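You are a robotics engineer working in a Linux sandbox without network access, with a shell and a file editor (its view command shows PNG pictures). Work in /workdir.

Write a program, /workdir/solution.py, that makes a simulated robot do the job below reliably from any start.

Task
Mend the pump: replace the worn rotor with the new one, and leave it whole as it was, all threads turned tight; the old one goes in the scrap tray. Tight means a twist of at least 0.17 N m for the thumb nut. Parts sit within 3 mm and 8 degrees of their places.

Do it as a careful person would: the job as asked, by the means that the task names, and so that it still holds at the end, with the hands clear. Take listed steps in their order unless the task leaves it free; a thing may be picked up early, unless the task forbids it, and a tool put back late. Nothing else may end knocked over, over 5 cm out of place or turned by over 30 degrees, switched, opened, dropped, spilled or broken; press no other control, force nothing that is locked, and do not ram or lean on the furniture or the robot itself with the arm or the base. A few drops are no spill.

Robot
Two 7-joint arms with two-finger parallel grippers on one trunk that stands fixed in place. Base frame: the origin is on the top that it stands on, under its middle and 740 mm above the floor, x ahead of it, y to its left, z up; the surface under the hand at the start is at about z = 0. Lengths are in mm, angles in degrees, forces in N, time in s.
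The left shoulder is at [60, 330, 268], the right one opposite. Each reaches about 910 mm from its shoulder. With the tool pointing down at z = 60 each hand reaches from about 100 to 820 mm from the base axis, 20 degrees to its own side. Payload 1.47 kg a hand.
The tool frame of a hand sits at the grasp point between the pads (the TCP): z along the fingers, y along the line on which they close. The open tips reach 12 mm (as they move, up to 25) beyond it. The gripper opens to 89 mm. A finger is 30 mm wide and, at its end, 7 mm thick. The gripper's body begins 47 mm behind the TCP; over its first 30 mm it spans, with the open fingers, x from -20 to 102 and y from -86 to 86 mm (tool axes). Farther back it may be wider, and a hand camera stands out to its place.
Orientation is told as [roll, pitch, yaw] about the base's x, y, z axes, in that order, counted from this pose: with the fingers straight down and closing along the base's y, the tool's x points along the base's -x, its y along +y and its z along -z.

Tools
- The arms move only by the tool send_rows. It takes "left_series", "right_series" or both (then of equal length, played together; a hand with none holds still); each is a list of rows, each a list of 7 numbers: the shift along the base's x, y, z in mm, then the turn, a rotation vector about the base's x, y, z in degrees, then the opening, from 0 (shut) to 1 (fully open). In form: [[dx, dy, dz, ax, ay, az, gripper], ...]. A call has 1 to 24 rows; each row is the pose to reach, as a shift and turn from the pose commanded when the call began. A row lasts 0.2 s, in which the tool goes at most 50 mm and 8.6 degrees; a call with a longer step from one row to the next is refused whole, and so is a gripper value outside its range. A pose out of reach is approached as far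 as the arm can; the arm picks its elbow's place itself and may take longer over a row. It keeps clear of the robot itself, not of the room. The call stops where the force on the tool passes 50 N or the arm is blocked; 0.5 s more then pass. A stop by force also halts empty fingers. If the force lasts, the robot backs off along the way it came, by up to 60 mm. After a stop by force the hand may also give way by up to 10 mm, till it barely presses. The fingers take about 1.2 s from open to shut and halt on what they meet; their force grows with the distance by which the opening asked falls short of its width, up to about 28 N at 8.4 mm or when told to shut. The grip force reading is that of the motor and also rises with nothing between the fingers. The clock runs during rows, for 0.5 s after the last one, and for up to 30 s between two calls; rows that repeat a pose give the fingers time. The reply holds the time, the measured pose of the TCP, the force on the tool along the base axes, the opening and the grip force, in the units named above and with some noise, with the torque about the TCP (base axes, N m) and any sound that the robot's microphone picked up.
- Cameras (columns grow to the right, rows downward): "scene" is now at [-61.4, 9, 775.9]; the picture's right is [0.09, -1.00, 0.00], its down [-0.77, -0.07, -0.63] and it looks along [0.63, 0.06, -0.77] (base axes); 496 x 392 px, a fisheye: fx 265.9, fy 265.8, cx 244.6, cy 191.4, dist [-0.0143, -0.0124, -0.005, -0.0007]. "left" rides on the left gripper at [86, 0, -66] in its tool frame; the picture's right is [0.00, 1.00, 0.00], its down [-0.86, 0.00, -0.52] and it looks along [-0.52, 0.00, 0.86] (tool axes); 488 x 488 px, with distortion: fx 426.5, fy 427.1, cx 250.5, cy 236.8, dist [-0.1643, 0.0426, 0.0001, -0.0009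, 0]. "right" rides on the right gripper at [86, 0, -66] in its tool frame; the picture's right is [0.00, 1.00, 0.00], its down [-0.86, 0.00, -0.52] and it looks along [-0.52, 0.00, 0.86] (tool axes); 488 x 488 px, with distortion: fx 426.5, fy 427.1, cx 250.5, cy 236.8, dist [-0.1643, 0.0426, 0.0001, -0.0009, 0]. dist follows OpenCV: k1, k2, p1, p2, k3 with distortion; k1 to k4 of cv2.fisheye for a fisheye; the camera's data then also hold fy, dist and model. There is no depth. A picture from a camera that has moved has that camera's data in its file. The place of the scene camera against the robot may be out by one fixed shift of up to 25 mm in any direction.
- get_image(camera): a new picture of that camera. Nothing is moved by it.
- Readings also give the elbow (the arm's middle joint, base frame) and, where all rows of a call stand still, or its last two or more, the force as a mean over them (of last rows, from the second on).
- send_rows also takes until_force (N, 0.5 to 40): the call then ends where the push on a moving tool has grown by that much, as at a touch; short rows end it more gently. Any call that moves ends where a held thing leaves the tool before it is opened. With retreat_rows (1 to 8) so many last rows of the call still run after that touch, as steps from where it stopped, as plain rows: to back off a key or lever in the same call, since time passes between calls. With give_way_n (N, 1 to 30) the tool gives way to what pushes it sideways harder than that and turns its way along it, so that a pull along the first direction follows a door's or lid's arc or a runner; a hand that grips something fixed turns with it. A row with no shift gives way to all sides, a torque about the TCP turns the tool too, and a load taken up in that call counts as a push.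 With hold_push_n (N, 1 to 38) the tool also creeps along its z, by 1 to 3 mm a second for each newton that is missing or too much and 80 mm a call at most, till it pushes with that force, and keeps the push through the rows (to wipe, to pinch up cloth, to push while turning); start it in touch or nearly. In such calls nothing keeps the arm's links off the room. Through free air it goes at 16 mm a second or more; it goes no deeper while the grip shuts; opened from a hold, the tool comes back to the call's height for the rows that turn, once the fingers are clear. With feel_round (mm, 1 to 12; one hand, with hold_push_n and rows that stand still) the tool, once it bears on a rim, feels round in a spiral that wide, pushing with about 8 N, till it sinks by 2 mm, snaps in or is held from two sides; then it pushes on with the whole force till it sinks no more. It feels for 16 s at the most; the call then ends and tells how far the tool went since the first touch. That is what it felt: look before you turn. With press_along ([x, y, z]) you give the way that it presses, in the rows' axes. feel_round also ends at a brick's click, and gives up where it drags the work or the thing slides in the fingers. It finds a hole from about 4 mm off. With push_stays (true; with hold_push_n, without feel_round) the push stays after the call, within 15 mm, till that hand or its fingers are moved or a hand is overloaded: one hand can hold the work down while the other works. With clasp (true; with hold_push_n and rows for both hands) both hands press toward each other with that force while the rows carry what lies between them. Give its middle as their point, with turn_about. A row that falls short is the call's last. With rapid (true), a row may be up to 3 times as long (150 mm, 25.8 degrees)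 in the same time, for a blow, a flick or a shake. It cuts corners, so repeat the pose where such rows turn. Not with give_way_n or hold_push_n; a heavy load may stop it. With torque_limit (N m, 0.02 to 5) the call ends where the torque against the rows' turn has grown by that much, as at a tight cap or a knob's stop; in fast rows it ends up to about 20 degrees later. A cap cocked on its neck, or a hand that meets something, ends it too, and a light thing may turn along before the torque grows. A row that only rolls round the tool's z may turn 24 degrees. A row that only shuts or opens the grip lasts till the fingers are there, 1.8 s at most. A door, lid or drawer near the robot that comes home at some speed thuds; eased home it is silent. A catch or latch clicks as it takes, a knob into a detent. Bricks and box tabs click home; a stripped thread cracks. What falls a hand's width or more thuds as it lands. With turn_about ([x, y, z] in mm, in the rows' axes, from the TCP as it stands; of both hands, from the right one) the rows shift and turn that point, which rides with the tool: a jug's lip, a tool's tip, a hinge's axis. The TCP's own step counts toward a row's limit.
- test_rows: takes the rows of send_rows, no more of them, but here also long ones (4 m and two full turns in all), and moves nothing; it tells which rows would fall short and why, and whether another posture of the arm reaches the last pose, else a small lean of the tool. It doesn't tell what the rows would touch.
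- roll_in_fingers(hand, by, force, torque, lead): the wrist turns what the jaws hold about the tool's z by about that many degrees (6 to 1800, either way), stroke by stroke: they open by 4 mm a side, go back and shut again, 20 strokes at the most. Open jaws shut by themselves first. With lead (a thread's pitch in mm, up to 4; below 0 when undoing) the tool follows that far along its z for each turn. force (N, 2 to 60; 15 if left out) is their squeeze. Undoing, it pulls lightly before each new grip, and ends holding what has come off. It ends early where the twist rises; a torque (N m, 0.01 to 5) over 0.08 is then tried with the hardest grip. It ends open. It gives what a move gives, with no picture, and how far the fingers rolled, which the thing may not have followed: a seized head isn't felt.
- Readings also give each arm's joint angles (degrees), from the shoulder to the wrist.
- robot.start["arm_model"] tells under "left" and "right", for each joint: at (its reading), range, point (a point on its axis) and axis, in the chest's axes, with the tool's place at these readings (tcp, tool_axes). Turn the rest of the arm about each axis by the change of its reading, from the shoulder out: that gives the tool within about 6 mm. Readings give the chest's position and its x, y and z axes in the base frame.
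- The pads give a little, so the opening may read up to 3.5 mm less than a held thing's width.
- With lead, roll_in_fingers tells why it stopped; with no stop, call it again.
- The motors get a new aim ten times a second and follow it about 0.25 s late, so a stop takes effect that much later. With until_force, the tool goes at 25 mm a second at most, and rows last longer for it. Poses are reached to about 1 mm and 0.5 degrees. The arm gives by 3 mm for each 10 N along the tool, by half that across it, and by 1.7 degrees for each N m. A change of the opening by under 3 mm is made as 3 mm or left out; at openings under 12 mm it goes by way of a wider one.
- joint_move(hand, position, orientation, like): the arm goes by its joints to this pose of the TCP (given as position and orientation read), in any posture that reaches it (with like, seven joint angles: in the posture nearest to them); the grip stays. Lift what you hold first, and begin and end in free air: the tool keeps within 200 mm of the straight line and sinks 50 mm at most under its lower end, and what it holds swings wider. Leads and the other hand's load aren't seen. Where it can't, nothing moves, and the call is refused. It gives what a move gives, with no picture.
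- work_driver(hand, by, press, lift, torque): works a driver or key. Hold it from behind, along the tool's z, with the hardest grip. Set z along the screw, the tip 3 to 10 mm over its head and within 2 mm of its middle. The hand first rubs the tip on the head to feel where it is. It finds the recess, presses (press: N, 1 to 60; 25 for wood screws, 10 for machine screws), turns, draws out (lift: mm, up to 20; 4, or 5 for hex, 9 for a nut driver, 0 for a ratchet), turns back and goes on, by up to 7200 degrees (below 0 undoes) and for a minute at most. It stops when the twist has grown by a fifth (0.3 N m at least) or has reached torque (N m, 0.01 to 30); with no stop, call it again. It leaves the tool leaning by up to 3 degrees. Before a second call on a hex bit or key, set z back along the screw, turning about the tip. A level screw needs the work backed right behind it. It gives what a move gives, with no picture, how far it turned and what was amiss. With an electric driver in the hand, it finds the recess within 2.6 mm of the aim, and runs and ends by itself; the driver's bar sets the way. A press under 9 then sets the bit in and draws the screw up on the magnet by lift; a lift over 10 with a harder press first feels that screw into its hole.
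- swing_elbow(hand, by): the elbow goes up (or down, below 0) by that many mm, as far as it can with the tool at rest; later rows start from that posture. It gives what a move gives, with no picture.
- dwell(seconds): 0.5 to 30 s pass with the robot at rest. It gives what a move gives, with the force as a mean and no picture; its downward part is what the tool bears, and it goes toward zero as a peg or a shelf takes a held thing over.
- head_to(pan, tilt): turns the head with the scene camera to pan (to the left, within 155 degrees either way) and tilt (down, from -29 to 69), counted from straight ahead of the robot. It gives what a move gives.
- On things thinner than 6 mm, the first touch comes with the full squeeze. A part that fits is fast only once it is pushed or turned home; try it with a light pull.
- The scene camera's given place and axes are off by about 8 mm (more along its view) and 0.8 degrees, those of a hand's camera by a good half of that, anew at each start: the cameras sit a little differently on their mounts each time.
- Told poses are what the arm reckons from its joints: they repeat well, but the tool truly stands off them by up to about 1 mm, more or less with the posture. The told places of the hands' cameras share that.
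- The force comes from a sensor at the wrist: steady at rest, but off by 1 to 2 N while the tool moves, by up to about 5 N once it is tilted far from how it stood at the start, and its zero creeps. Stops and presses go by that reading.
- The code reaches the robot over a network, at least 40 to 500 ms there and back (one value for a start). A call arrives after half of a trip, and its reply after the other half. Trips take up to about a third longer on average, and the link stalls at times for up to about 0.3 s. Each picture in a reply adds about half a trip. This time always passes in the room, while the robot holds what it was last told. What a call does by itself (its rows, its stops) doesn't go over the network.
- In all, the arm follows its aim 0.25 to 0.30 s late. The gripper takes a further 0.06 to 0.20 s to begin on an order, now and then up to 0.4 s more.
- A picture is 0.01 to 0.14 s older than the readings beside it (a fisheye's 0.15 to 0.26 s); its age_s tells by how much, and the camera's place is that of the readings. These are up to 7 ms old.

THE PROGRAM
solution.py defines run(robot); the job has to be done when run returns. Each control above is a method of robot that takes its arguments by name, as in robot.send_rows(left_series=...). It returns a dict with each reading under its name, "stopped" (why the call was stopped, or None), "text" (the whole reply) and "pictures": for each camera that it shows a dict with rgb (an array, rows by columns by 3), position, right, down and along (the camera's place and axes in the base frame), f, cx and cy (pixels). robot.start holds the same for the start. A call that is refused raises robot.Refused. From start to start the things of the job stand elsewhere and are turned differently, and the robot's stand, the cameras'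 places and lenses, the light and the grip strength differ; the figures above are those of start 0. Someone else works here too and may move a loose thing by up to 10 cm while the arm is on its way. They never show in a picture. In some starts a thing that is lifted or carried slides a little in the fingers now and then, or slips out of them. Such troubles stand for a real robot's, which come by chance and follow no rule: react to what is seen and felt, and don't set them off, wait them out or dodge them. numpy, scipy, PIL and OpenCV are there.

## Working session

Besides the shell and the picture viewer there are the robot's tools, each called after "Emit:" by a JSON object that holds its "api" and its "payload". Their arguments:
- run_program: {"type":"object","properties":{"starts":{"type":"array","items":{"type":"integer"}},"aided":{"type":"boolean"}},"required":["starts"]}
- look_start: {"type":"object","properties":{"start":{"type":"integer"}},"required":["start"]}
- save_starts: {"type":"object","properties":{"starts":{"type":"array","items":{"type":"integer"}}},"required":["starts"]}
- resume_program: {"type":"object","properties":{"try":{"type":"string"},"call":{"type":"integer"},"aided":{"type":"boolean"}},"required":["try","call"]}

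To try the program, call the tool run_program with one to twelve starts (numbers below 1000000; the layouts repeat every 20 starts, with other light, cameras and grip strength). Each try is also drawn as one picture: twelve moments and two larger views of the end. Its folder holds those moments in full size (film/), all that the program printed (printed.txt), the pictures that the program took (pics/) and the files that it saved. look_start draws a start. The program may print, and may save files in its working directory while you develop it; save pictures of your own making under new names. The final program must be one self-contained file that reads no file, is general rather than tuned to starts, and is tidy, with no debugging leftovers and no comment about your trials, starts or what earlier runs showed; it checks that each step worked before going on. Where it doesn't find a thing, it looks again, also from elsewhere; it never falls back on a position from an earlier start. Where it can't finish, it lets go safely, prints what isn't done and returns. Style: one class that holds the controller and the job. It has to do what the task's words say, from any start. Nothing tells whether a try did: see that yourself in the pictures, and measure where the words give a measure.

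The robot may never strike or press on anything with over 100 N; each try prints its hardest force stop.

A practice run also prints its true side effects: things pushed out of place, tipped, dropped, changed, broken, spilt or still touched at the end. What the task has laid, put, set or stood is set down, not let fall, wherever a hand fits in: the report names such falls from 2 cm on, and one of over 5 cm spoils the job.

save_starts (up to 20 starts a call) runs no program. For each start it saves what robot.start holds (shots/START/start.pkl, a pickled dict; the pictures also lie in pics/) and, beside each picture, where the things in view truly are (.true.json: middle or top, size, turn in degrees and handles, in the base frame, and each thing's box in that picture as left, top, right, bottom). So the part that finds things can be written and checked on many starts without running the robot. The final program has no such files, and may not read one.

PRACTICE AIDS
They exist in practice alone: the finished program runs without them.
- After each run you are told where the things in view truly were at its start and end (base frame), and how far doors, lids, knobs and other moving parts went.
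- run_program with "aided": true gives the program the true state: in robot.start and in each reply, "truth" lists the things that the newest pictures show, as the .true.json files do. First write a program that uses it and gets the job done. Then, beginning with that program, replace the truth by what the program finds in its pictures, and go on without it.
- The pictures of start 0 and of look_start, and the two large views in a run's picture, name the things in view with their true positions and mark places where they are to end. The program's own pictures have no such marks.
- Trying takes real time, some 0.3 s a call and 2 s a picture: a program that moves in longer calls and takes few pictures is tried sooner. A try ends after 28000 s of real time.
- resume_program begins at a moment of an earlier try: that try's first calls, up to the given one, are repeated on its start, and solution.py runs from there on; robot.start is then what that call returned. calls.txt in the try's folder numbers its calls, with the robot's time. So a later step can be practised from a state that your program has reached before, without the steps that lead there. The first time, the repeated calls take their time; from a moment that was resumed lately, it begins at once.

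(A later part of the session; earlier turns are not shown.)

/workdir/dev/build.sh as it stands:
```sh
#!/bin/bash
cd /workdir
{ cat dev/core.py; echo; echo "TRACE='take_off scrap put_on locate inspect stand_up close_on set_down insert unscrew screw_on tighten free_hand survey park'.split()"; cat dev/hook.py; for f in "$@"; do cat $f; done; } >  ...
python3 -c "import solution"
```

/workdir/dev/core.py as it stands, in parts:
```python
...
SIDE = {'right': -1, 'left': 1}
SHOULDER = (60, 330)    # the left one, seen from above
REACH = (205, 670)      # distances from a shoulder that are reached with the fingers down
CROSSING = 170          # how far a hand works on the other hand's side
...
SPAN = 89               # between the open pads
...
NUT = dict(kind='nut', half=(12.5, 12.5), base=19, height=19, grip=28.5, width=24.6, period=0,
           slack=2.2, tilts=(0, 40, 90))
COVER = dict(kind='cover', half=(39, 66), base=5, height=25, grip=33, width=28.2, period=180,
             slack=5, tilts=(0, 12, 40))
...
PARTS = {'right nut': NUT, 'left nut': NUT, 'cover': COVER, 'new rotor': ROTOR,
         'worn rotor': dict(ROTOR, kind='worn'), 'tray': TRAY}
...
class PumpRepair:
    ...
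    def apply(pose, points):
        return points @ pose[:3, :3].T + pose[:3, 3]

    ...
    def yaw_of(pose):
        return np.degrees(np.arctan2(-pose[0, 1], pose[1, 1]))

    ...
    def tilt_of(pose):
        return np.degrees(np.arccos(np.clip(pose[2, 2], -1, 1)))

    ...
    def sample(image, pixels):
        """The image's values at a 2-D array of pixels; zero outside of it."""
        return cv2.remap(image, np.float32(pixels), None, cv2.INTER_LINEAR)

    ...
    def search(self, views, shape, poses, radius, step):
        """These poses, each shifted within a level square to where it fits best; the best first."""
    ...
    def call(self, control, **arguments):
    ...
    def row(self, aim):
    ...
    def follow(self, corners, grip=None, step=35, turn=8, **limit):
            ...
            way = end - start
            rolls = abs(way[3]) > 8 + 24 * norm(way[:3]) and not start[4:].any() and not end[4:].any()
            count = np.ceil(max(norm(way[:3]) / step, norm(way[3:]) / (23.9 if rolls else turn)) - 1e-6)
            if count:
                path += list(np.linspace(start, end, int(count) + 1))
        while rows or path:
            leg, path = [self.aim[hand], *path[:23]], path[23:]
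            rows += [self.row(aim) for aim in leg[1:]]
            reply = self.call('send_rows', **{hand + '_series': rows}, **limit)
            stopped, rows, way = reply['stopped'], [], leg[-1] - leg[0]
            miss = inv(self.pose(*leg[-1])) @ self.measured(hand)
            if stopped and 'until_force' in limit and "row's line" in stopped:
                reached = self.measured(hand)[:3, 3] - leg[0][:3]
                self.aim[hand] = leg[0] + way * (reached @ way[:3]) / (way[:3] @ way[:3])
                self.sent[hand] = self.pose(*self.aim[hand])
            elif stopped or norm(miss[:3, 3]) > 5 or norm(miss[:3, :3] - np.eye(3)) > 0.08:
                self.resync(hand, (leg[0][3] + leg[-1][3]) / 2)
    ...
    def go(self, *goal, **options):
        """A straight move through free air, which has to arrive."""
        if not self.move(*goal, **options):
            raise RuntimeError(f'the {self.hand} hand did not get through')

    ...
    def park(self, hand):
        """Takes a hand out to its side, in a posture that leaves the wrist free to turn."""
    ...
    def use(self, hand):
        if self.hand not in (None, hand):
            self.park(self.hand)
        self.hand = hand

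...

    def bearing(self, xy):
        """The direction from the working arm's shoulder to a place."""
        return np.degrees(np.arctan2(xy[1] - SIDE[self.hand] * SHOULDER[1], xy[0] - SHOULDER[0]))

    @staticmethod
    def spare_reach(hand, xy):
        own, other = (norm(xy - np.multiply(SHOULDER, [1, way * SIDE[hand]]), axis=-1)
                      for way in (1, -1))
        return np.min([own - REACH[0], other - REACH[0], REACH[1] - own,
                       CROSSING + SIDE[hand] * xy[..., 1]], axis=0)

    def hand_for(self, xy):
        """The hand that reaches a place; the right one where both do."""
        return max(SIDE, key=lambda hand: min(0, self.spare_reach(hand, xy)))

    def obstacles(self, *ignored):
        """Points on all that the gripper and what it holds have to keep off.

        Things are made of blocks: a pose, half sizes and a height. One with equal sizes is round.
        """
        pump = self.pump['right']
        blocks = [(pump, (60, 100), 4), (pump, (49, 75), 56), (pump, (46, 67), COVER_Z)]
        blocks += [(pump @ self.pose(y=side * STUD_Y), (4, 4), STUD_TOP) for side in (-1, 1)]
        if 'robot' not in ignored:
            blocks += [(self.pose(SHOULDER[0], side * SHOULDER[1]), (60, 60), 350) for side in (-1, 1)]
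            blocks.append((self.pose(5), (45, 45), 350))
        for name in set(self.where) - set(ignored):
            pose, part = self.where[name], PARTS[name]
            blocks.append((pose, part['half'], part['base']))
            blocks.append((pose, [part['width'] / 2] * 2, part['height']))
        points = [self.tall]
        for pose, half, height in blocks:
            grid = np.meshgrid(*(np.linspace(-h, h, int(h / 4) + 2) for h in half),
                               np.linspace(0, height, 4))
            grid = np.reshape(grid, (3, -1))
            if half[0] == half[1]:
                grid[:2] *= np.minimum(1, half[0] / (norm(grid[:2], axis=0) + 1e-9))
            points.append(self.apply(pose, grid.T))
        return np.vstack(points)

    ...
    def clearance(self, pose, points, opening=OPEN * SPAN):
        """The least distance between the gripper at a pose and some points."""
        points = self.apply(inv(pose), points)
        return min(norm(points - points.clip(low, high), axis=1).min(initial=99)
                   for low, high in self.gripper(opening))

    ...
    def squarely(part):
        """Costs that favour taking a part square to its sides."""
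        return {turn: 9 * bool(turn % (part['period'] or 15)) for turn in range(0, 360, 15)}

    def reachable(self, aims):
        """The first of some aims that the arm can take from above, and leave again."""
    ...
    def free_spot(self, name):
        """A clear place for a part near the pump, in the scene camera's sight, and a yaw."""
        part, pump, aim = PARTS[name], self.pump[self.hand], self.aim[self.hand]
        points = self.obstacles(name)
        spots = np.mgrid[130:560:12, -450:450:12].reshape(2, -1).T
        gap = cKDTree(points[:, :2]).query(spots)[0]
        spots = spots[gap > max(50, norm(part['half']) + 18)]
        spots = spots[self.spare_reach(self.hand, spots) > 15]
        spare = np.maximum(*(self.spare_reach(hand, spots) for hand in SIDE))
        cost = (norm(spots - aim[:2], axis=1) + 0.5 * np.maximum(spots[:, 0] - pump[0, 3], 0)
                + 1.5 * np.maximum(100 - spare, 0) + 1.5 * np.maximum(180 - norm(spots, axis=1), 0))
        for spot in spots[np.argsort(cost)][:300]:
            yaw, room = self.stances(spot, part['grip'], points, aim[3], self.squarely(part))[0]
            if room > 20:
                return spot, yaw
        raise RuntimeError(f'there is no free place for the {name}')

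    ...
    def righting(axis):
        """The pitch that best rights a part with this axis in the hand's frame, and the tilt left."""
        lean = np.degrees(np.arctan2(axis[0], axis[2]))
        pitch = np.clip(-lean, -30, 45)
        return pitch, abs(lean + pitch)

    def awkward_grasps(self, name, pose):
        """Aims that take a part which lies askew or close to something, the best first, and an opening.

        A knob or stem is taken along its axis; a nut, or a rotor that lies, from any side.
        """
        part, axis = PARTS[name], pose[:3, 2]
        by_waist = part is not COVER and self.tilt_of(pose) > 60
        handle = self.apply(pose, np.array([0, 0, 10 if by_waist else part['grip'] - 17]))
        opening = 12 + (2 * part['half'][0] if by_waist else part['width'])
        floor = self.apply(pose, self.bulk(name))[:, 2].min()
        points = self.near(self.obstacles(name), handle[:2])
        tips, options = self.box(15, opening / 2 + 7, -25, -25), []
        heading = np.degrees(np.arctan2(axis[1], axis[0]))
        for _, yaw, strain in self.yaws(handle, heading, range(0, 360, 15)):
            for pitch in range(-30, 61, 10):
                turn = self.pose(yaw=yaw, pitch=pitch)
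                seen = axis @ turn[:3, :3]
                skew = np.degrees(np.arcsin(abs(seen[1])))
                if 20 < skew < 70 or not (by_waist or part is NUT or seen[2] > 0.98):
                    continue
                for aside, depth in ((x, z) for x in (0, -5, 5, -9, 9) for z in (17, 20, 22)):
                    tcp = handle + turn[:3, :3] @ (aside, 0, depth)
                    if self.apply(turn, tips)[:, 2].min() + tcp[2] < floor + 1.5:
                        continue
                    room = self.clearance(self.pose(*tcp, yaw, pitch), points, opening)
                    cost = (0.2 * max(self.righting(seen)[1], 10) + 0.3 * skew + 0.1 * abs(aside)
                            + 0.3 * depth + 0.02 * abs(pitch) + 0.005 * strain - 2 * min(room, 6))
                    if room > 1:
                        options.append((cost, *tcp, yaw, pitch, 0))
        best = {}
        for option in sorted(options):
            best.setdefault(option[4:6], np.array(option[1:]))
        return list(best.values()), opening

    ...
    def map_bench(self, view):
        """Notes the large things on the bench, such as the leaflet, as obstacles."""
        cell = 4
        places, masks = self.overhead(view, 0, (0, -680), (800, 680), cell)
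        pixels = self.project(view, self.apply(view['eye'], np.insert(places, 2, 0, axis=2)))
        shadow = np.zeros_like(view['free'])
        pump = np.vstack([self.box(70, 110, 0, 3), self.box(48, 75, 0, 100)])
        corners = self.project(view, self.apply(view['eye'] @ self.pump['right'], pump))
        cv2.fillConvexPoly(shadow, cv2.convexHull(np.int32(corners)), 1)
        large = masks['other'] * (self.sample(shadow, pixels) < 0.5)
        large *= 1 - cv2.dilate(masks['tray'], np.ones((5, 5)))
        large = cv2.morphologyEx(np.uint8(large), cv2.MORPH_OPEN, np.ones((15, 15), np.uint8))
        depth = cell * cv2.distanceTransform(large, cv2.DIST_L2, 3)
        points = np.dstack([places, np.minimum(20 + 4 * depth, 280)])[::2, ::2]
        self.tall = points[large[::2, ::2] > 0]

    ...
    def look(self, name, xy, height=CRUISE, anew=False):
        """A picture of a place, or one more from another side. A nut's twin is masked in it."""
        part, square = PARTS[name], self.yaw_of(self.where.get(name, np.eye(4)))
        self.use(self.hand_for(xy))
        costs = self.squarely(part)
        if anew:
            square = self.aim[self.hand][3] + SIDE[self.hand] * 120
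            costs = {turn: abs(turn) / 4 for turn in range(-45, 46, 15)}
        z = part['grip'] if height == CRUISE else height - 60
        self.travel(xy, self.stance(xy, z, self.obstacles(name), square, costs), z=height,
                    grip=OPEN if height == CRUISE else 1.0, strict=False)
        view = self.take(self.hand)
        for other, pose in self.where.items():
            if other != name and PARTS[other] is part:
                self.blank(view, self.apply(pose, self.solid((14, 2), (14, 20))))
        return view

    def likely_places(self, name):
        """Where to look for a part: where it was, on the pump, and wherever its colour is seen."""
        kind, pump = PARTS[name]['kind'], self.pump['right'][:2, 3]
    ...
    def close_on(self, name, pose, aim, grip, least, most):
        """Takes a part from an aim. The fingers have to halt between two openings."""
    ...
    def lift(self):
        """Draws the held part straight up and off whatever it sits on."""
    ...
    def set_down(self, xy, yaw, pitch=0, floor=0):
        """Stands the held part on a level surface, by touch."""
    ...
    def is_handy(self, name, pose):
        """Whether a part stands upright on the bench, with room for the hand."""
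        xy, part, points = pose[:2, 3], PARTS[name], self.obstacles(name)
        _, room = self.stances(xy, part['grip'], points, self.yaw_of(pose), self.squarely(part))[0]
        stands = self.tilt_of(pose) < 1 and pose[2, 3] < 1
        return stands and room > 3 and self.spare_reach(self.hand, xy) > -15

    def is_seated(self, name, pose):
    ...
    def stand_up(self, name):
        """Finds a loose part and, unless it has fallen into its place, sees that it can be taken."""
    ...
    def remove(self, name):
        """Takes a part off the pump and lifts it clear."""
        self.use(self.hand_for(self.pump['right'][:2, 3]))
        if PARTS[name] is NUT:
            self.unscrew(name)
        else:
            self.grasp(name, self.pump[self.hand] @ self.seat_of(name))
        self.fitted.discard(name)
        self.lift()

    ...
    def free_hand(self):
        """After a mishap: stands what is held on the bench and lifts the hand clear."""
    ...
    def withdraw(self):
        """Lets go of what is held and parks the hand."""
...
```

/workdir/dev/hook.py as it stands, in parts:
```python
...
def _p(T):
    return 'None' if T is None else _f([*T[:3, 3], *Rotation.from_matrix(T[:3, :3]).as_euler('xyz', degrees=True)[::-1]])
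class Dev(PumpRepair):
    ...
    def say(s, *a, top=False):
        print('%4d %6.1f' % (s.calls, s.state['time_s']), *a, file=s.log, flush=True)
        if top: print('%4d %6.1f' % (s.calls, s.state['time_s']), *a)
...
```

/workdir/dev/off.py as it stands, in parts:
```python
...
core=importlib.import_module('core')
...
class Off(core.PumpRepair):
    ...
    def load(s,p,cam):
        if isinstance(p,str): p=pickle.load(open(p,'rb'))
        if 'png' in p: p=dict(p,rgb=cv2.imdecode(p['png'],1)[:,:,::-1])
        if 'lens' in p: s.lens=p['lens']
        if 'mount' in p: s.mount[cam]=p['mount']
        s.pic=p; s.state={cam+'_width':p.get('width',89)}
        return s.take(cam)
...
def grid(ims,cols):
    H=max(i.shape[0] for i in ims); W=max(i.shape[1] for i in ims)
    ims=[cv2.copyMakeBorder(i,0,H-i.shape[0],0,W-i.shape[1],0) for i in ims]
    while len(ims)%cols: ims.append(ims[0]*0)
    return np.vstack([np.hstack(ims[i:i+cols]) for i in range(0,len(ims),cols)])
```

```bash
cd /workdir; grep -n ">> put_on" runs/019_start64/log.txt | head -3; awk '$1>=128 && $1<=160' runs/019_start64/log.txt | grep -v '  !! ' | sed -e 's/send_rows //; s/ M \[[^]]*\]//; s/ F \[[^]]*\]//' | cut -c1-300
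```

```text
181: 133  352.6 >> put_on new rotor
195: 140  370.2 >> put_on new rotor
230: 167  372.2 >> put_on new rotor
 128  345.5 r  p [340.2 200.3 86.4] o [-0.4 0.0 0.1] w 18.0 g 28.2 j [35 39 34 93 -25 56 -103] 
 129  347.6 r {'until_force': 6} p [339.9 201.1 58.8] o [-0.4 0.0 0.2] w 18.0 g 27.3 j [36 42 32 94 -27 53 -102] 
 130  349.6 r {'until_force': 3} p [340.9 201.2 49.5] o [-0.3 0.0 0.2] w 18.0 g 28.2 j [36 42 32 94 -27 52 -102] stopped in row 7 (right hand): TOUCH
 131  351.1 r  p [340.9 201.1 49.4] o [-0.3 0.0 0.2] w 44.8 g 0.0 j [36 42 32 94 -27 52 -102] 
 132  352.6 r  p [340.4 200.0 149.3] o [-0.3 0.0 0.2] w 44.8 g 0.1 j [34 34 36 90 -22 64 -105] 
 133  352.6 PIC 19 right new rotor [250 -258 0] y114 t0; pump cover [204 -91 0] y-78 t0; thumb nut [226 18 -3] y81 t90; thumb nut [358 -210 0] y128 t0; worn rotor [339 201 4] y-90 t0; scrap tray [340 200 0] y-90 t0
 133  352.6 >> confirm tray
 133  352.6    match tray [340.4 200.8 0.0 0.3 0.0 0.0] q 0.93
 133  352.6 >> confirm worn rotor
 133  352.6    match worn [340.5 201.4 4.0 0.4 0.0 0.0] q 0.94
 133  352.6 >> put_on new rotor
 133  352.6 >> stand_up new rotor
 133  352.6 >> locate new rotor
 133  352.6 >> inspect new rotor [ 253.82 -257.82]
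 134  357.0 r  p [253.0 -257.0 150.4] o [0.1 -0.2 -0.2] w 44.8 g 0.0 j [14 -56 7 172 7 64 -165] 
 135  357.0 PIC 20 right new rotor [250 -258 0] y114 t0; pump cover [204 -91 0] y-78 t0; thumb nut [226 18 -3] y81 t90; thumb nut [358 -210 0] y128 t0; worn rotor [339 201 4] y-90 t0; scrap tray [340 200 0] y-90 t0
 135  357.0    match rotor [250.8 -257.8 0.0 24.3 0.0 0.0] q 0.94
 135  357.0 >> close_on new rotor [250.8 -257.8 0.0 24.3 0.0 0.0] [ 250.76 -257.82   45.    -65.66    0.      0.  ] 0.50 13.90 21.90
 136  360.2 r  p [252.0 -257.8 150.7] o [0.1 0.1 -65.9] w 44.8 g 0.1 j [3 -59 18 171 17 67 -108] 
 137  365.3 r {'until_force': 6} p [251.5 -257.8 45.3] o [-0.1 -0.1 -65.6] w 44.8 g 0.1 j [6 -35 24 181 25 35 -108] 
 138  367.0 r  p [251.4 -257.9 45.1] o [-0.1 -0.1 -65.6] w 0.0 g 20.3 j [6 -35 24 181 25 34 -108] 
 139  368.7 r  p [251.4 -257.9 45.1] o [-0.1 -0.1 -65.6] w 44.4 g 0.1 j [6 -35 24 181 25 34 -108] 
 139  368.7 >> free_hand
 140  370.2 r  p [251.8 -258.1 150.0] o [0.2 -0.1 -65.6] w 44.4 g 0.1 j [4 -58 17 172 16 66 -107] 
 140  370.2 >> put_on new rotor
 140  370.2 >> stand_up new rotor
 140  370.2 >> locate new rotor
 140  370.2 >> inspect new rotor [ 250.76 -257.82]
 141  370.2 PIC 21 right new rotor [169 -262 0] y112 t0; pump cover [204 -91 0] y-78 t0; thumb nut [226 18 -3] y81 t90; thumb nut [358 -210 0] y128 t0; worn rotor [339 201 4] y-90 t0; scrap tray [340 200 0] y-90 t0
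 141  370.2    match rotor [170.0 -262.1 0.0 22.6 0.0 0.0] q 0.90
 142  372.2 r  p [183.7 -260.8 150.2] o [0.1 -0.2 -65.6] w 44.4 g 0.1 j [12 -85 17 178 17 86 -102] right hand out of reach, approached as far as the arm can: row 4 (row 4: the arm would meet the robot's body; short by 14.0 mm and 0.0 degrees)
 143  372.2 PIC 22 right new rotor [169 -262 0] y112 t0; pump cover [204 -91 0] y-78 t0; thumb nut [226 18 -3] y81 t90; thumb nut [358 -210 0] y128 t0; worn rotor [339 201 4] y-90 t0; scrap tray [340 200 0] y-90 t0
 143  372.2    match rotor [169.7 -261.4 0.0 22.8 0.0 0.0] q 0.96
 144  372.2 test_rows [-14 -1 -105 0 -0 6 0] right hand would fall short: row 8, 9, 10, 11, 12, 13, 14, 15, 16, 17 (row 8: the arm would meet the robot's body; short by 4.0 mm and 1.0 degrees; no
 145  372.2 test_rows [-15 2 -105 -9 -5 6 0] right hand would fall short: row 8, 9, 10, 11, 12, 13, 14, 15, 16, 17 (row 8: the arm would meet the robot's body; short by 4.0 mm and 3.0 degrees; no
 146  372.2 test_rows [-14 2 -105 -10 -2 -24 0] right hand would fall short: row 16, 17 (row 16: the arm would meet the robot's body; short by 43.0 mm and 0.0 degrees; another posture of the arm rea
 147  372.2 test_rows [-14 -1 -105 0 -0 -69 0] right hand would fall short: row 14, 16, 17 (row 14: the arm would meet the robot's body; short by 1.0 mm and 4.0 degrees; another posture of the arm 
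 148  372.2 test_rows [-13 2 -105 -10 -1 -39 0] right hand would fall short: row 16 (row 16: the arm would meet the robot's body; short by 38.0 mm and 0.0 degrees; another posture of the arm reaches
 149  372.2 test_rows [-14 -1 -105 0 -0 -84 0] right hand would fall short: row 12, 16, 17 (row 12: the arm would meet the robot's body; short by 1.0 mm and 5.0 degrees; another posture of the arm 
 150  372.2 test_rows [-12 2 -105 -10 0 -54 0] right hand would fall short: row 16 (row 16: the arm would meet the robot's body; short by 35.0 mm and 0.0 degrees; another posture of the arm reaches
 151  372.2 test_rows [-12 1 -105 -10 2 -69 0] right hand would fall short: row 16 (row 16: the arm would meet the robot's body; short by 34.0 mm and 0.0 degrees; another posture of the arm reaches
 152  372.2 test_rows [-11 1 -105 -10 3 -84 0] right hand would fall short: row 16 (row 16: the arm would meet the robot's body; short by 33.0 mm and 0.0 degrees; another posture of the arm reaches
 153  372.2 test_rows [-15 1 -104 9 5 6 0] right hand would fall short: row 7, 8, 9, 10, 11, 12, 13, 14, 15, 16, 17 (row 7: the arm would meet the robot's body; short by 4.0 mm and 3.0 degrees;
 154  372.2 test_rows [-11 -0 -105 -10 5 -99 0] right hand would fall short: row 16 (row 16: the arm would meet the robot's body; short by 26.0 mm and 0.0 degrees; another posture of the arm reaches
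 155  372.2 test_rows [-16 7 -106 -9 -3 -9 0] right hand would fall short: row 16, 17 (row 16: the arm would meet the robot's body; short by 49.0 mm and 0.0 degrees; no clear posture reaches the l
 156  372.2 test_rows [-11 -1 -105 -10 6 -114 0] right hand would fall short: row 16 (row 16: the arm would meet the robot's body; short by 26.0 mm and 0.0 degrees; another posture of the arm reaches
 157  372.2 test_rows [-11 -2 -105 -10 8 -129 0] right hand would fall short: row 16, 17 (row 16: the arm would meet the robot's body; short by 26.0 mm and 0.0 degrees; another posture of the arm rea
 158  372.2 test_rows [-9 0 -105 0 -0 -99 0] right hand would fall short: row 11, 16, 17 (row 11: the arm would meet the robot's body; short by 1.0 mm and 6.0 degrees; another posture of the arm 
 159  372.2 test_rows [-14 -1 -105 0 -0 21 0] right hand would fall short: row 7, 8, 9, 10, 11, 12, 13, 14, 15, 16, 17 (row 7: the arm would meet the robot's body; short by 3.0 mm and 4.0 degrees;
 160  372.2 test_rows [-16 1 -105 -8 -6 21 0] right hand would fall short: row 6, 7, 8, 9, 10, 11, 12, 13, 14, 15, 16, 17 (row 6: the arm would meet the robot's body; short by 3.0 mm and 4.0 degre
```

```bash
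cd /workdir; cat > dev/x5.py <<'E'

import re as _re
class Probe(Dev):
    MAXCALLS=3000; WALL=2000
    def t(s,path):
        rows=[s.row(a) for a in path]; txt=s.call('test_rows',**{s.hand+'_series':rows})['text']
        if 'fall short' not in txt: return 'ok  '
        why='B' if "body" in txt else 'A' if 'other arm' in txt else 'S' if 'stretched' in txt else 'J' if 'joint' in txt else 'I' if 'itself' in txt else '?'
        first=int(_re.search(r'row (\d+)',txt).group(1))
        return '%s%02d%s'%(why,first,'p' if 'another posture' in txt else ' ')
    def run(s):
        for h in SIDE: s.park(h)
        for h,stage in (('right',(300,-200)),('left',(260,-40))):
            s.use(h); s.go(np.array(stage,float),200,s.bearing(stage)+SIDE[h]*(120))
            for b in (-30,0,32,70):
                for d in (100,128,165,195):
                    xy=np.array([60,-330])+d*np.array([np.cos(np.radians(b)),np.sin(np.radians(b))]); out=[]
                    if h=='right': opts=[(b-sw,p) for sw,ps in ((30,(15,30,45)),(150,(-15,-30)),(180,(0,-15,-30)),(210,(-15,-30)),(330,(15,30,45))) for p in ps]
                    else: opts=[(s.bearing(xy)+sw,0) for sw in (20,60,100,140,180,220,260,300)]
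                    for yaw,p in opts:
                        aim=np.r_[xy,45,yaw,p,0]; over=np.r_[xy,150,yaw,p,0]
                        pre=np.r_[s.aim[h][:3],yaw,p,0]
                        out.append(s.t([*np.linspace(s.aim[h],pre,7)[1:],*np.linspace(pre,over,11)[1:],*np.linspace(over,aim,5)[1:]]))
                    print(h[0],'b%3d d%3d'%(b,d),' '.join(out))
def run(robot): Probe(robot).run()
E
bash dev/build.sh dev/x5.py
```

```text
(no output)
```

Emit:
{"api": "run_program", "payload": {"starts": [64], "aided": true}}

```text
start 64: the program ran to its end; ended at 81 s after 344 calls; force stops 0; side effects: none; picture: runs/020_start64/film.png
truly, at the start (base frame, mm): new rotor middle [250.0, -258.0, 18.0], turned 114.0 degrees; pump cover middle [360.0, -50.0, 87.0], turned -90.0 degrees; thumb nut middle [360.0, 2.0, 89.0], turned -90.0 degrees; thumb nut middle [360.0, -102.0, 89.0], turned -90.0 degrees; worn rotor middle [360.0, -50.0, 74.0], turned -90.0 degrees; scrap tray top [340.0, 200.0, 4.0], turned -90.0 degrees; scrap tray middle [340.0, 200.0, 14.0], turned -90.0 degrees; leaflet middle [689.0, -138.0, 133.0], turned -100.0 degrees
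truly, at the end (base frame, mm): new rotor middle [250.0, -258.0, 18.0], turned 114.0 degrees; pump cover middle [360.0, -50.0, 87.0], turned -90.0 degrees; thumb nut middle [360.0, 2.0, 89.0], turned -90.0 degrees; thumb nut middle [360.0, -102.0, 89.0], turned -90.0 degrees; worn rotor middle [360.0, -50.0, 74.0], turned -90.0 degrees; scrap tray top [340.0, 200.0, 4.0], turned -90.0 degrees; scrap tray middle [340.0, 200.0, 14.0], turned -90.0 degrees; leaflet middle [689.0, -138.0, 133.0], turned -100.0 degrees
r b-30 d100 B14  B14  B14  B16  B16  B14  B18  ok   B14  B14  B11  B13  B15 
r b-30 d128 B16  ok   ok   ok   ok   B17p ok   ok   ok   ok   B12  ok   ok  
r b-30 d165 ok   ok   ok   ok   ok   J20p ok   ok   ok   ok   ok   ok   ok  
r b-30 d195 ok   ok   ok   ok   ok   ok   ok   ok   ok   ok   ok   ok   ok  
r b  0 d100 B15  B16  B16  B17  B17  B14  B18  ok   B16  B16  B14  B16  B16 
r b  0 d128 B16  ok   ok   ok   ok   B17p ok   ok   ok   ok   B16  ok   ok  
r b  0 d165 ok   ok   ok   ok   ok   J20p ok   ok   ok   ok   ok   ok   ok  
r b  0 d195 ok   ok   ok   ok   ok   ok   ok   ok   ok   ok   ok   ok   ok  
r b 32 d100 B15  B15  B16  B18  B19  B15  B18  ok   B16  B16  B15  B16  B19 
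r b 32 d128 B16  ok   ok   ok   ok   B17p ok   ok   ok   ok   B16  ok   ok  
r b 32 d165 ok   ok   ok   ok   ok   J20p ok   ok   ok   ok   ok   ok   ok  
r b 32 d195 ok   ok   ok   ok   ok   ok   ok   ok   ok   ok   ok   ok   ok  
r b 70 d100 B13  B14  B16  B17  B19  B15  B18p ok   B18  B16  B15  B16  B16 
r b 70 d128 B14  ok   ok   ok   ok   B17p ok   ok   ok   ok   B16  ok   ok  
r b 70 d165 ok   ok   ok   ok   ok   J20p ok   ok   ok   ok   ok   ok   ok  
r b 70 d195 ok   ok   ok   ok   ok   ok   ok   ok   ok   ok   ok   ok   ok  
l b-30 d100 J09  A12  A10  A10  A11  A11  A12  A12 
l b-30 d128 A11  A12  A10  A13  A11  A13  A12  A14 
l b-30 d165 A15  A12  A10  A13  A12  S15  S15  S15 
l b-30 d195 A15  A12  A11  A15  A15  A15  A15  A15 
l b  0 d100 A11  A13  A11  A11  A12  A12  A12  A13 
l b  0 d128 A12  A13  A11  A14  A12  A14  A14  A16 
l b  0 d165 ok   A13  A11  ok   ok   ok   ok   ok  
l b  0 d195 ok   A14p ok   ok   ok   ok   ok   ok  
l b 32 d100 A12  A13  A11  A11  A13  B12  A13  A13 
l b 32 d128 A13  A14  A12  A12  A13  A13  A14  A14 
l b 32 d165 A14p A16p A12  A16p A15p ok   A16p A16p
l b 32 d195 ok   ok   A14p ok   ok   ok   ok   ok  
l b 70 d100 A13  A12  A13  A11  B13  B12  B13  B13 
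l b 70 d128 A14  A13  A14  A11  B13  B13  B13  B13 
l b 70 d165 A16  A14  A15  A12  B14  B15  A15  B15 
l b 70 d195 ok   A16p ok   A13p B15p B17p B16p ok
```

```bash
cd /workdir; cat dev/moved.py; python3 - <<'E'
import re,glob,numpy as np
for f in sorted(glob.glob('/workdir/runs/*/log.txt')):
    P={}
    for l in open(f):
        if ' PIC ' in l:
            for n in ('scrap tray','new rotor'):
                m=re.search(n+r' \[(-?\d+) (-?\d+) (-?\d+)\]',l)
                if m: P.setdefault(n,[]).append(tuple(map(int,m.groups())))
    t=P.get('scrap tray',[])
    if t and np.ptp(np.array(t),axis=0).max()>3: print(f,'TRAY',sorted(set(t)))
E
```

```text
import pickle,sys,glob,numpy as np
for d in sys.argv[1:]:
    try: P=pickle.load(open(d+'/pics.pkl','rb'))
    except Exception as e: print(d,'no pics'); continue
    last={}
    for i,p in enumerate(P):
        T=[t for t in (p['truth'] or []) if 'centre' in t]
        for t in T:
            n=t['name']; c=np.array(t['centre'])
            if t['foot_top_z'][0]>6 : 
                if n!='thumb nut': last.pop(n,None)
                continue
            if n=='thumb nut':
                L=last.setdefault(n,[])
                if not L or min(np.linalg.norm(c-x) for x in L)>6:
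                    L.append(c)
                    if len(L)>2: print(d,'pic',i,'call',p['call'],'nut',L)
                continue
            if n in last and np.linalg.norm(last[n][0]-c)>6: print(d,'pic',i,'call',last[n][2],'->',p['call'],n,last[n][0],last[n][1],'->',c,t['yaw'],t['tilt'])
            last[n]=c,t['yaw'],p['call']
```

```bash
cd /workdir; cp dev/core.py dev/core_v3d.py; python3 - <<'E'
p='/workdir/dev/core.py'; s=open(p).read()
def rep(a,b,n=1):
    global s
    assert s.count(a)==n,(a,s.count(a)); s=s.replace(a,b)
rep('''    def bearing(self, xy):
        """The direction from the working arm's shoulder to a place."""
        return np.degrees(np.arctan2(xy[1] - SIDE[self.hand] * SHOULDER[1], xy[0] - SHOULDER[0]))

    @staticmethod
    def spare_reach(hand, xy):
        own, other = (norm(xy - np.multiply(SHOULDER, [1, way * SIDE[hand]]), axis=-1)
                      for way in (1, -1))
        return np.min([own - REACH[0], other - REACH[0], REACH[1] - own,
                       CROSSING + SIDE[hand] * xy[..., 1]], axis=0)

    def hand_for(self, xy):
        """The hand that reaches a place; the right one where both do."""
        return max(SIDE, key=lambda hand: min(0, self.spare_reach(hand, xy)))
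''','''    def bearing(self, xy):
        """The direction from the working arm's shoulder to a place."""
        return np.degrees(np.arctan2(*(xy[:2] - SHOULDER[self.hand])[::-1]))

    @staticmethod
    def spare_reach(hand, xy):
        """How far inside the area where a hand works with the fingers down these places lie."""
        own, other = (norm(xy - SHOULDER[hand] * [1, way], axis=-1) for way in (1, -1))
        return np.min([own - REACH[0], other - REACH[0] - 10, REACH[1] - own,
                       CROSSING + SIDE[hand] * xy[..., 1]], axis=0)

    def goal_of(self, name):
        return (self.where['tray'] if name == 'worn rotor' else self.pump['right'])[:2, 3]

    def hand_for(self, name, xy):
        """The hand that reaches a part's place and, if it can, its goal; else the right one."""
        return max(SIDE, key=lambda hand: [min(0, self.spare_reach(hand, place))
                                           for place in (xy, self.goal_of(name))])
''')
rep("SHOULDER = (60, 330)    # the left one, seen from above\n","SHOULDER = {'right': np.array([60, -330]), 'left': np.array([60, 330])}     # seen from above\n")
rep('''            blocks += [(self.pose(SHOULDER[0], side * SHOULDER[1]), (60, 60), 350) for side in (-1, 1)]
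''','''            blocks += [(self.pose(*xy), (60, 60), 350) for xy in SHOULDER.values()]
''')
rep('''        spare = np.maximum(*(self.spare_reach(hand, spots) for hand in SIDE))
''','''        spare = np.max([self.spare_reach(hand, spots)
                        + 10 * min(0, self.spare_reach(hand, self.goal_of(name))) for hand in SIDE], 0)
''')
rep('''        """A clear place for a part near the pump, in the scene camera's sight, and a yaw."""
''','''        """A clear place nearby, from where a hand can take the part on to its goal, and a yaw."""
''')
rep('''        """Aims that take a part which lies askew or close to something, the best first, and an opening.

        A knob or stem is taken along its axis; a nut, or a rotor that lies, from any side.
        """
''','''        """Aims that take a part which lies askew or is hard to get at, the best first, and an opening.

        A knob or stem is taken about along its axis; a nut, or a rotor that lies, from any side.
        """
''')
rep('''        by_waist = part is not COVER and self.tilt_of(pose) > 60
''','''        by_waist = part is not COVER and self.tilt_of(pose) > 60
        by_stem = part is not NUT and not by_waist
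''')
rep('''                if 20 < skew < 70 or not (by_waist or part is NUT or seen[2] > 0.98):
                    continue
                for aside, depth in ((x, z) for x in (0, -5, 5, -9, 9) for z in (17, 20, 22)):
                    tcp = handle + turn[:3, :3] @ (aside, 0, depth)
                    if self.apply(turn, tips)[:, 2].min() + tcp[2] < floor + 1.5:
                        continue
                    room = self.clearance(self.pose(*tcp, yaw, pitch), points, opening)
                    cost = (0.2 * max(self.righting(seen)[1], 10) + 0.3 * skew + 0.1 * abs(aside)
                            + 0.3 * depth + 0.02 * abs(pitch) + 0.005 * strain - 2 * min(room, 6))
                    if room > 1:
                        options.append((cost, *tcp, yaw, pitch, 0))
''','''                if 20 < skew < 70 or by_stem and (skew > 11 or seen[2] < 0.85):
                    continue
                stretch = max(0, 20 - self.spare_reach(self.hand, handle[:2] + 250 * turn[:2, 2]))
                cost = (0.2 * max(self.righting(seen)[1], 10) + 0.3 * skew + 0.2 * stretch
                        + 20 * by_stem * (1 - seen[2]) + 0.02 * abs(pitch) + 0.005 * strain)
                for aside, depth in ((x, z) for x in (0, -5, 5, -9, 9) for z in (17, 20, 22)):
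                    tcp = handle + turn[:3, :3] @ (aside, 0, depth)
                    corners = self.apply(turn, tips) + tcp
                    over_base = self.apply(inv(pose), corners)[:, 2].min() - part['base']
                    if corners[:, 2].min() < floor + 1.5 or by_stem and over_base < 1.5:
                        continue
                    room = self.clearance(self.pose(*tcp, yaw, pitch), points, opening)
                    if room > 1:
                        options.append((cost + 0.1 * abs(aside) + 0.3 * depth - 2 * min(room, 6),
                                        *tcp, yaw, pitch, 0))
''')
rep('''        """A picture of a place, or one more from another side. A nut's twin is masked in it."""
        part, square = PARTS[name], self.yaw_of(self.where.get(name, np.eye(4)))
        self.use(self.hand_for(xy))
        costs = self.squarely(part)
        if anew:
            square = self.aim[self.hand][3] + SIDE[self.hand] * 120
            costs = {turn: abs(turn) / 4 for turn in range(-45, 46, 15)}
''','''        """A picture of a place, or one more from another side. A nut's twin is masked in it.

        A place close to a shoulder is seen from farther out, with the camera facing inward.
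        """
        part, square = PARTS[name], self.yaw_of(self.where.get(name, np.eye(4)))
        self.use(self.hand_for(name, xy))
        outward, side = xy - SHOULDER[self.hand], SIDE[self.hand]
        cramped = norm(outward) < REACH[0] - 20
        costs = {turn: abs(turn) / 4 for turn in range(-45, 46, 15)}
        if cramped:
            xy = SHOULDER[self.hand] + outward / norm(outward) * (REACH[0] - 20)
        if anew:
            square = self.aim[self.hand][3] + side * (45 if cramped else 120)
        elif cramped:
            square = self.bearing(xy) + side * 135
        else:
            costs = self.squarely(part)
''')
rep('''        """Whether a part stands upright on the bench, with room for the hand."""
''','''        """Whether a part stands upright on the bench, where the hand can take it to its goal."""
''')
rep('''        return stands and room > 3 and self.spare_reach(self.hand, xy) > -15
''','''        spare = self.spare_reach(self.hand, np.array([xy, self.goal_of(name)])).min()
        return stands and room > 3 and spare > -15
''')
rep("self.use(self.hand_for(self.pump['right'][:2, 3]))","self.use(self.hand_for(name, self.pump['right'][:2, 3]))")
open(p,'w').write(s)
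E
grep -n "SHOULDER\|hand_for" dev/core.py; awk 'length>104 {print NR": "length": "$0}' dev/core.py
cd dev; cat > t21.py <<'E'
from off import *
import time
S=pickle.load(open('/workdir/runs/019_start64/states.pkl','rb'))
o=Off(); vars(o).update(pickle.loads(S[167,'put_on']))
name='new rotor'
for xy in ((169,-262),(150,-290),(160,-330),(200,-250),(90,-70),(110,0),(100,-200),(150,-420)):
    pose=o.pose(*xy,0,22); o.hand=o.hand_for(name,np.array(xy,float)); t=time.time()
    aims,op=o.awkward_grasps(name,pose)
    print(xy,o.hand,'d %.0f'%norm(np.array(xy)-core.SHOULDER[o.hand]),'handy',o.is_handy(name,pose),len(aims),'%.1fs'%(time.time()-t),[(round(core.SIDE[o.hand]*(a[3]-o.bearing(a))),a[4].item(),round(a[2])) for a in aims[:8]])
E
python3 t21.py
```

```text
14:SHOULDER = {'right': np.array([60, -330]), 'left': np.array([60, 330])}     # seen from above
573:        return np.degrees(np.arctan2(*(xy[:2] - SHOULDER[self.hand])[::-1]))
578:        own, other = (norm(xy - SHOULDER[hand] * [1, way], axis=-1) for way in (1, -1))
585:    def hand_for(self, name, xy):
599:            blocks += [(self.pose(*xy), (60, 60), 350) for xy in SHOULDER.values()]
841:        self.use(self.hand_for(name, xy))
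842:        outward, side = xy - SHOULDER[self.hand], SIDE[self.hand]
846:            xy = SHOULDER[self.hand] + outward / norm(outward) * (REACH[0] - 20)
1162:        self.use(self.hand_for(name, self.pump['right'][:2, 3]))
(169, -262) right d 128 handy False 58 1.6s [(45, 30.0, 48), (31, 30.0, 48), (139, -30.0, 48), (153, -30.0, 48), (168, -30.0, 48), (182, -30.0, 48), (196, -30.0, 48), (211, -30.0, 48)]
(150, -290) right d 98 handy False 15 1.4s [(174, -30.0, 48), (188, -30.0, 48), (160, -30.0, 48), (146, -30.0, 48), (174, -20.0, 49), (159, -20.0, 49), (145, -20.0, 49), (131, -30.0, 48)]
(160, -330) right d 100 handy False 0 1.2s []
(200, -250) right d 161 handy False 96 1.6s [(44, 20.0, 49), (29, 20.0, 49), (135, -20.0, 49), (150, -20.0, 49), (165, -20.0, 49), (180, -20.0, 49), (195, -20.0, 49), (209, -20.0, 49)]
(90, -70) right d 262 handy False 43 1.7s [(292, 0.0, 45), (308, 0.0, 45), (322, 0.0, 45), (263, -10.0, 48), (278, -10.0, 48), (295, -10.0, 46), (309, -10.0, 46), (324, -10.0, 46)]
(110, 0) right d 334 handy False 28 1.8s [(260, 0.0, 45), (231, -10.0, 48), (246, -10.0, 48), (262, -10.0, 46), (276, -10.0, 48), (291, -10.0, 48), (245, 0.0, 45), (275, 0.0, 45)]
(100, -200) right d 136 handy False 79 1.5s [(178, -20.0, 49), (193, -20.0, 49), (56, 30.0, 48), (163, -20.0, 49), (41, 30.0, 48), (27, 30.0, 48), (26, 20.0, 49), (178, -30.0, 48)]
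(150, -420) right d 127 handy False 0 0.7s []
```

```bash
cd /workdir/dev; cat > t22.py <<'E'
from off import *
ims=[]
for run in sys.argv[1:]:
    S=pickle.load(open(f'/workdir/runs/{run}/states.pkl','rb'))
    o=Off(); vars(o).update(pickle.loads(S[sorted(S)[0]]))
    im=np.full((400,680,3),230,np.uint8)
    f=lambda p:(int(340-p[1]/2),int(400-p[0]/2))
    for p in o.obstacles():
        cv2.circle(im,f(p),2,(0,0,min(255,int(p[2]))),-1)
    for h in core.SHOULDER.values(): cv2.circle(im,f(h),102,(255,0,0),1)
    P=pickle.load(open(f'/workdir/runs/{run}/pics.pkl','rb'))
    ims+= [cv2.imdecode(P[0]['png'],1),im]
cv2.imwrite('a.png',grid(ims,2))
E
python3 t22.py 019_start64 019_start67
```

```text
(no output)
```

View /workdir/dev/a.png

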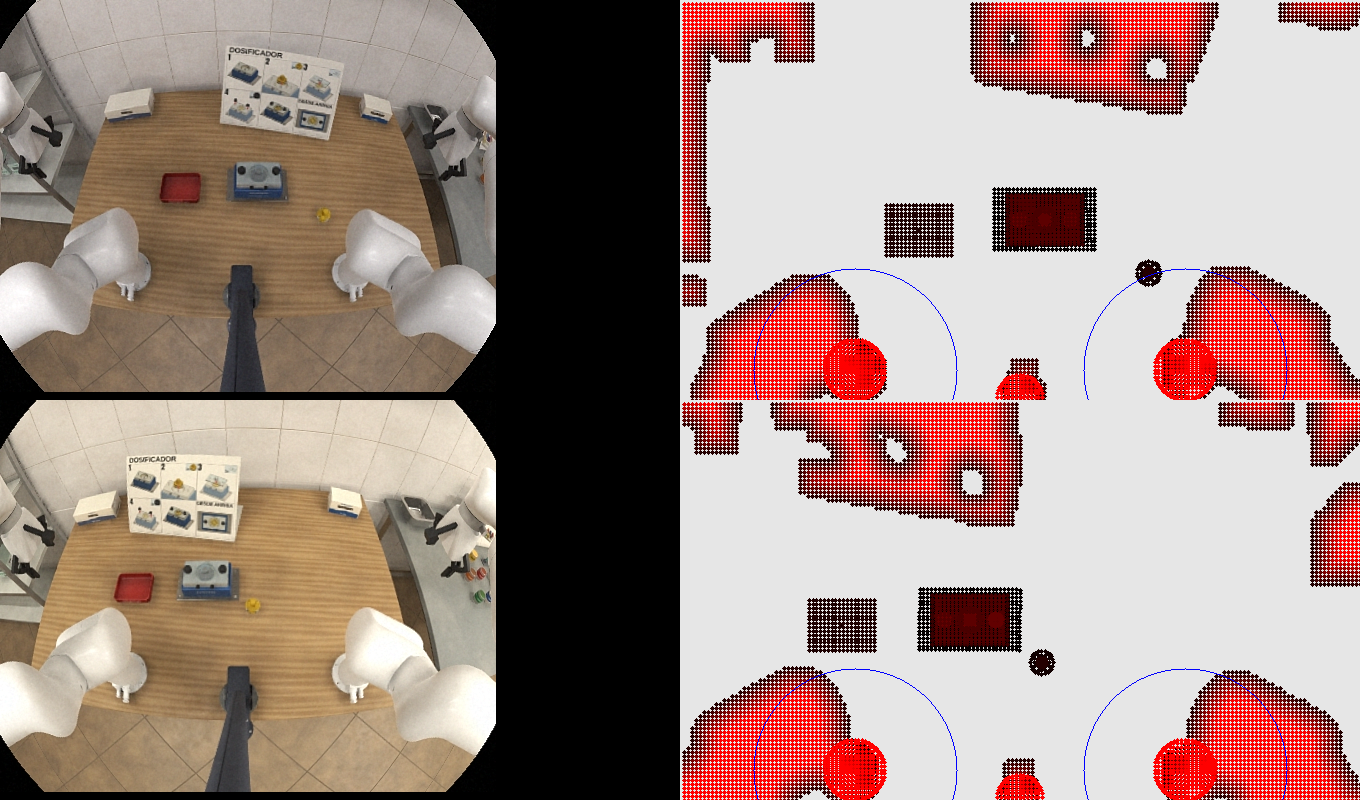

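```bash
cd /workdir; python3 - <<'E'
p='/workdir/dev/core.py'; s=open(p).read()
def rep(a,b,n=1):
    global s
    assert s.count(a)==n,(a,s.count(a)); s=s.replace(a,b)
rep('''        large = masks['other'] * (self.sample(shadow, pixels) < 0.5)
''','''        own_arms = (places[..., 0] < 290) & (abs(places[..., 1]) > 230)
        large = masks['other'] * (self.sample(shadow, pixels) < 0.5) * ~own_arms
''')
open(p,'w').write(s)
E
cat > dev/shove.py <<'E'

import random as _r
class Shove(Dev):
    """dev: first carries the new rotor (or cover) to an awkward place, then forgets where it is"""
    WALL=2000; MAXCALLS=700
    SPOTS={4:(169,-262),1:(165,-310),2:(150,-285),11:(140,-215),5:(105,-70),9:(125,5),10:(190,-335),12:(205,-250)}
    def prepare(s):
        super().prepare()
        k=s.which
        xy=np.array(s.SPOTS[k],float); name='new rotor'; old=s.where[name]
        pose=s.stand_up(name)
        s.hand_=s.hand
        aims,op=s.awkward_grasps(name,s.pose(*xy)); aim=s.reachable(aims)
        # grasp with the same lean
        here=[a for a in s.awkward_grasps(name,pose)[0] if a[4]==aim[4]]
        s.close_on(name,pose,s.reachable(here),op/SPAN,op-26,op-4); s.lift()
        s.set_down(aim[:2],aim[3],aim[4]); s.say('SHOVED',_p(s.where[name]),top=True)
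        s.where[name]=old; s.park(s.hand)
        for n in ('right nut','left nut'): pass
    def run(s):
        s.prepare()
        for i in range(3):
            try:
                if i: s.free_hand()
                n=s.calls; p=s.stand_up('new rotor'); s.say('HANDY',_p(p),'in',s.calls-n,top=True); break
            except RuntimeError as e: print('ERR',e)
        s.withdraw(); _pickle.dump(s.pics, open('pics.pkl', 'wb')); _pickle.dump(s.states, open('states.pkl', 'wb'))
def run(robot):
    t=[x for x in robot.start['truth'] if x['name']=='new rotor' and 'centre' in x]
    c=t[0]['centre'][:2] if t else (0,0)
    ref={4:(250,-258),1:(252,-247),2:(251,-218),11:(233,-246),5:(136,-43),9:(202,-65),10:(234,-233),12:(305,-200)}
    s=Shove(robot); s.which=min(ref,key=lambda k:norm(np.subtract(ref[k],c)))
    try: s.run()
    except BaseException: print('CRASH',_tb.format_exc()[-600:])
E
bash dev/build.sh dev/shove.py
```

```text
(no output)
```

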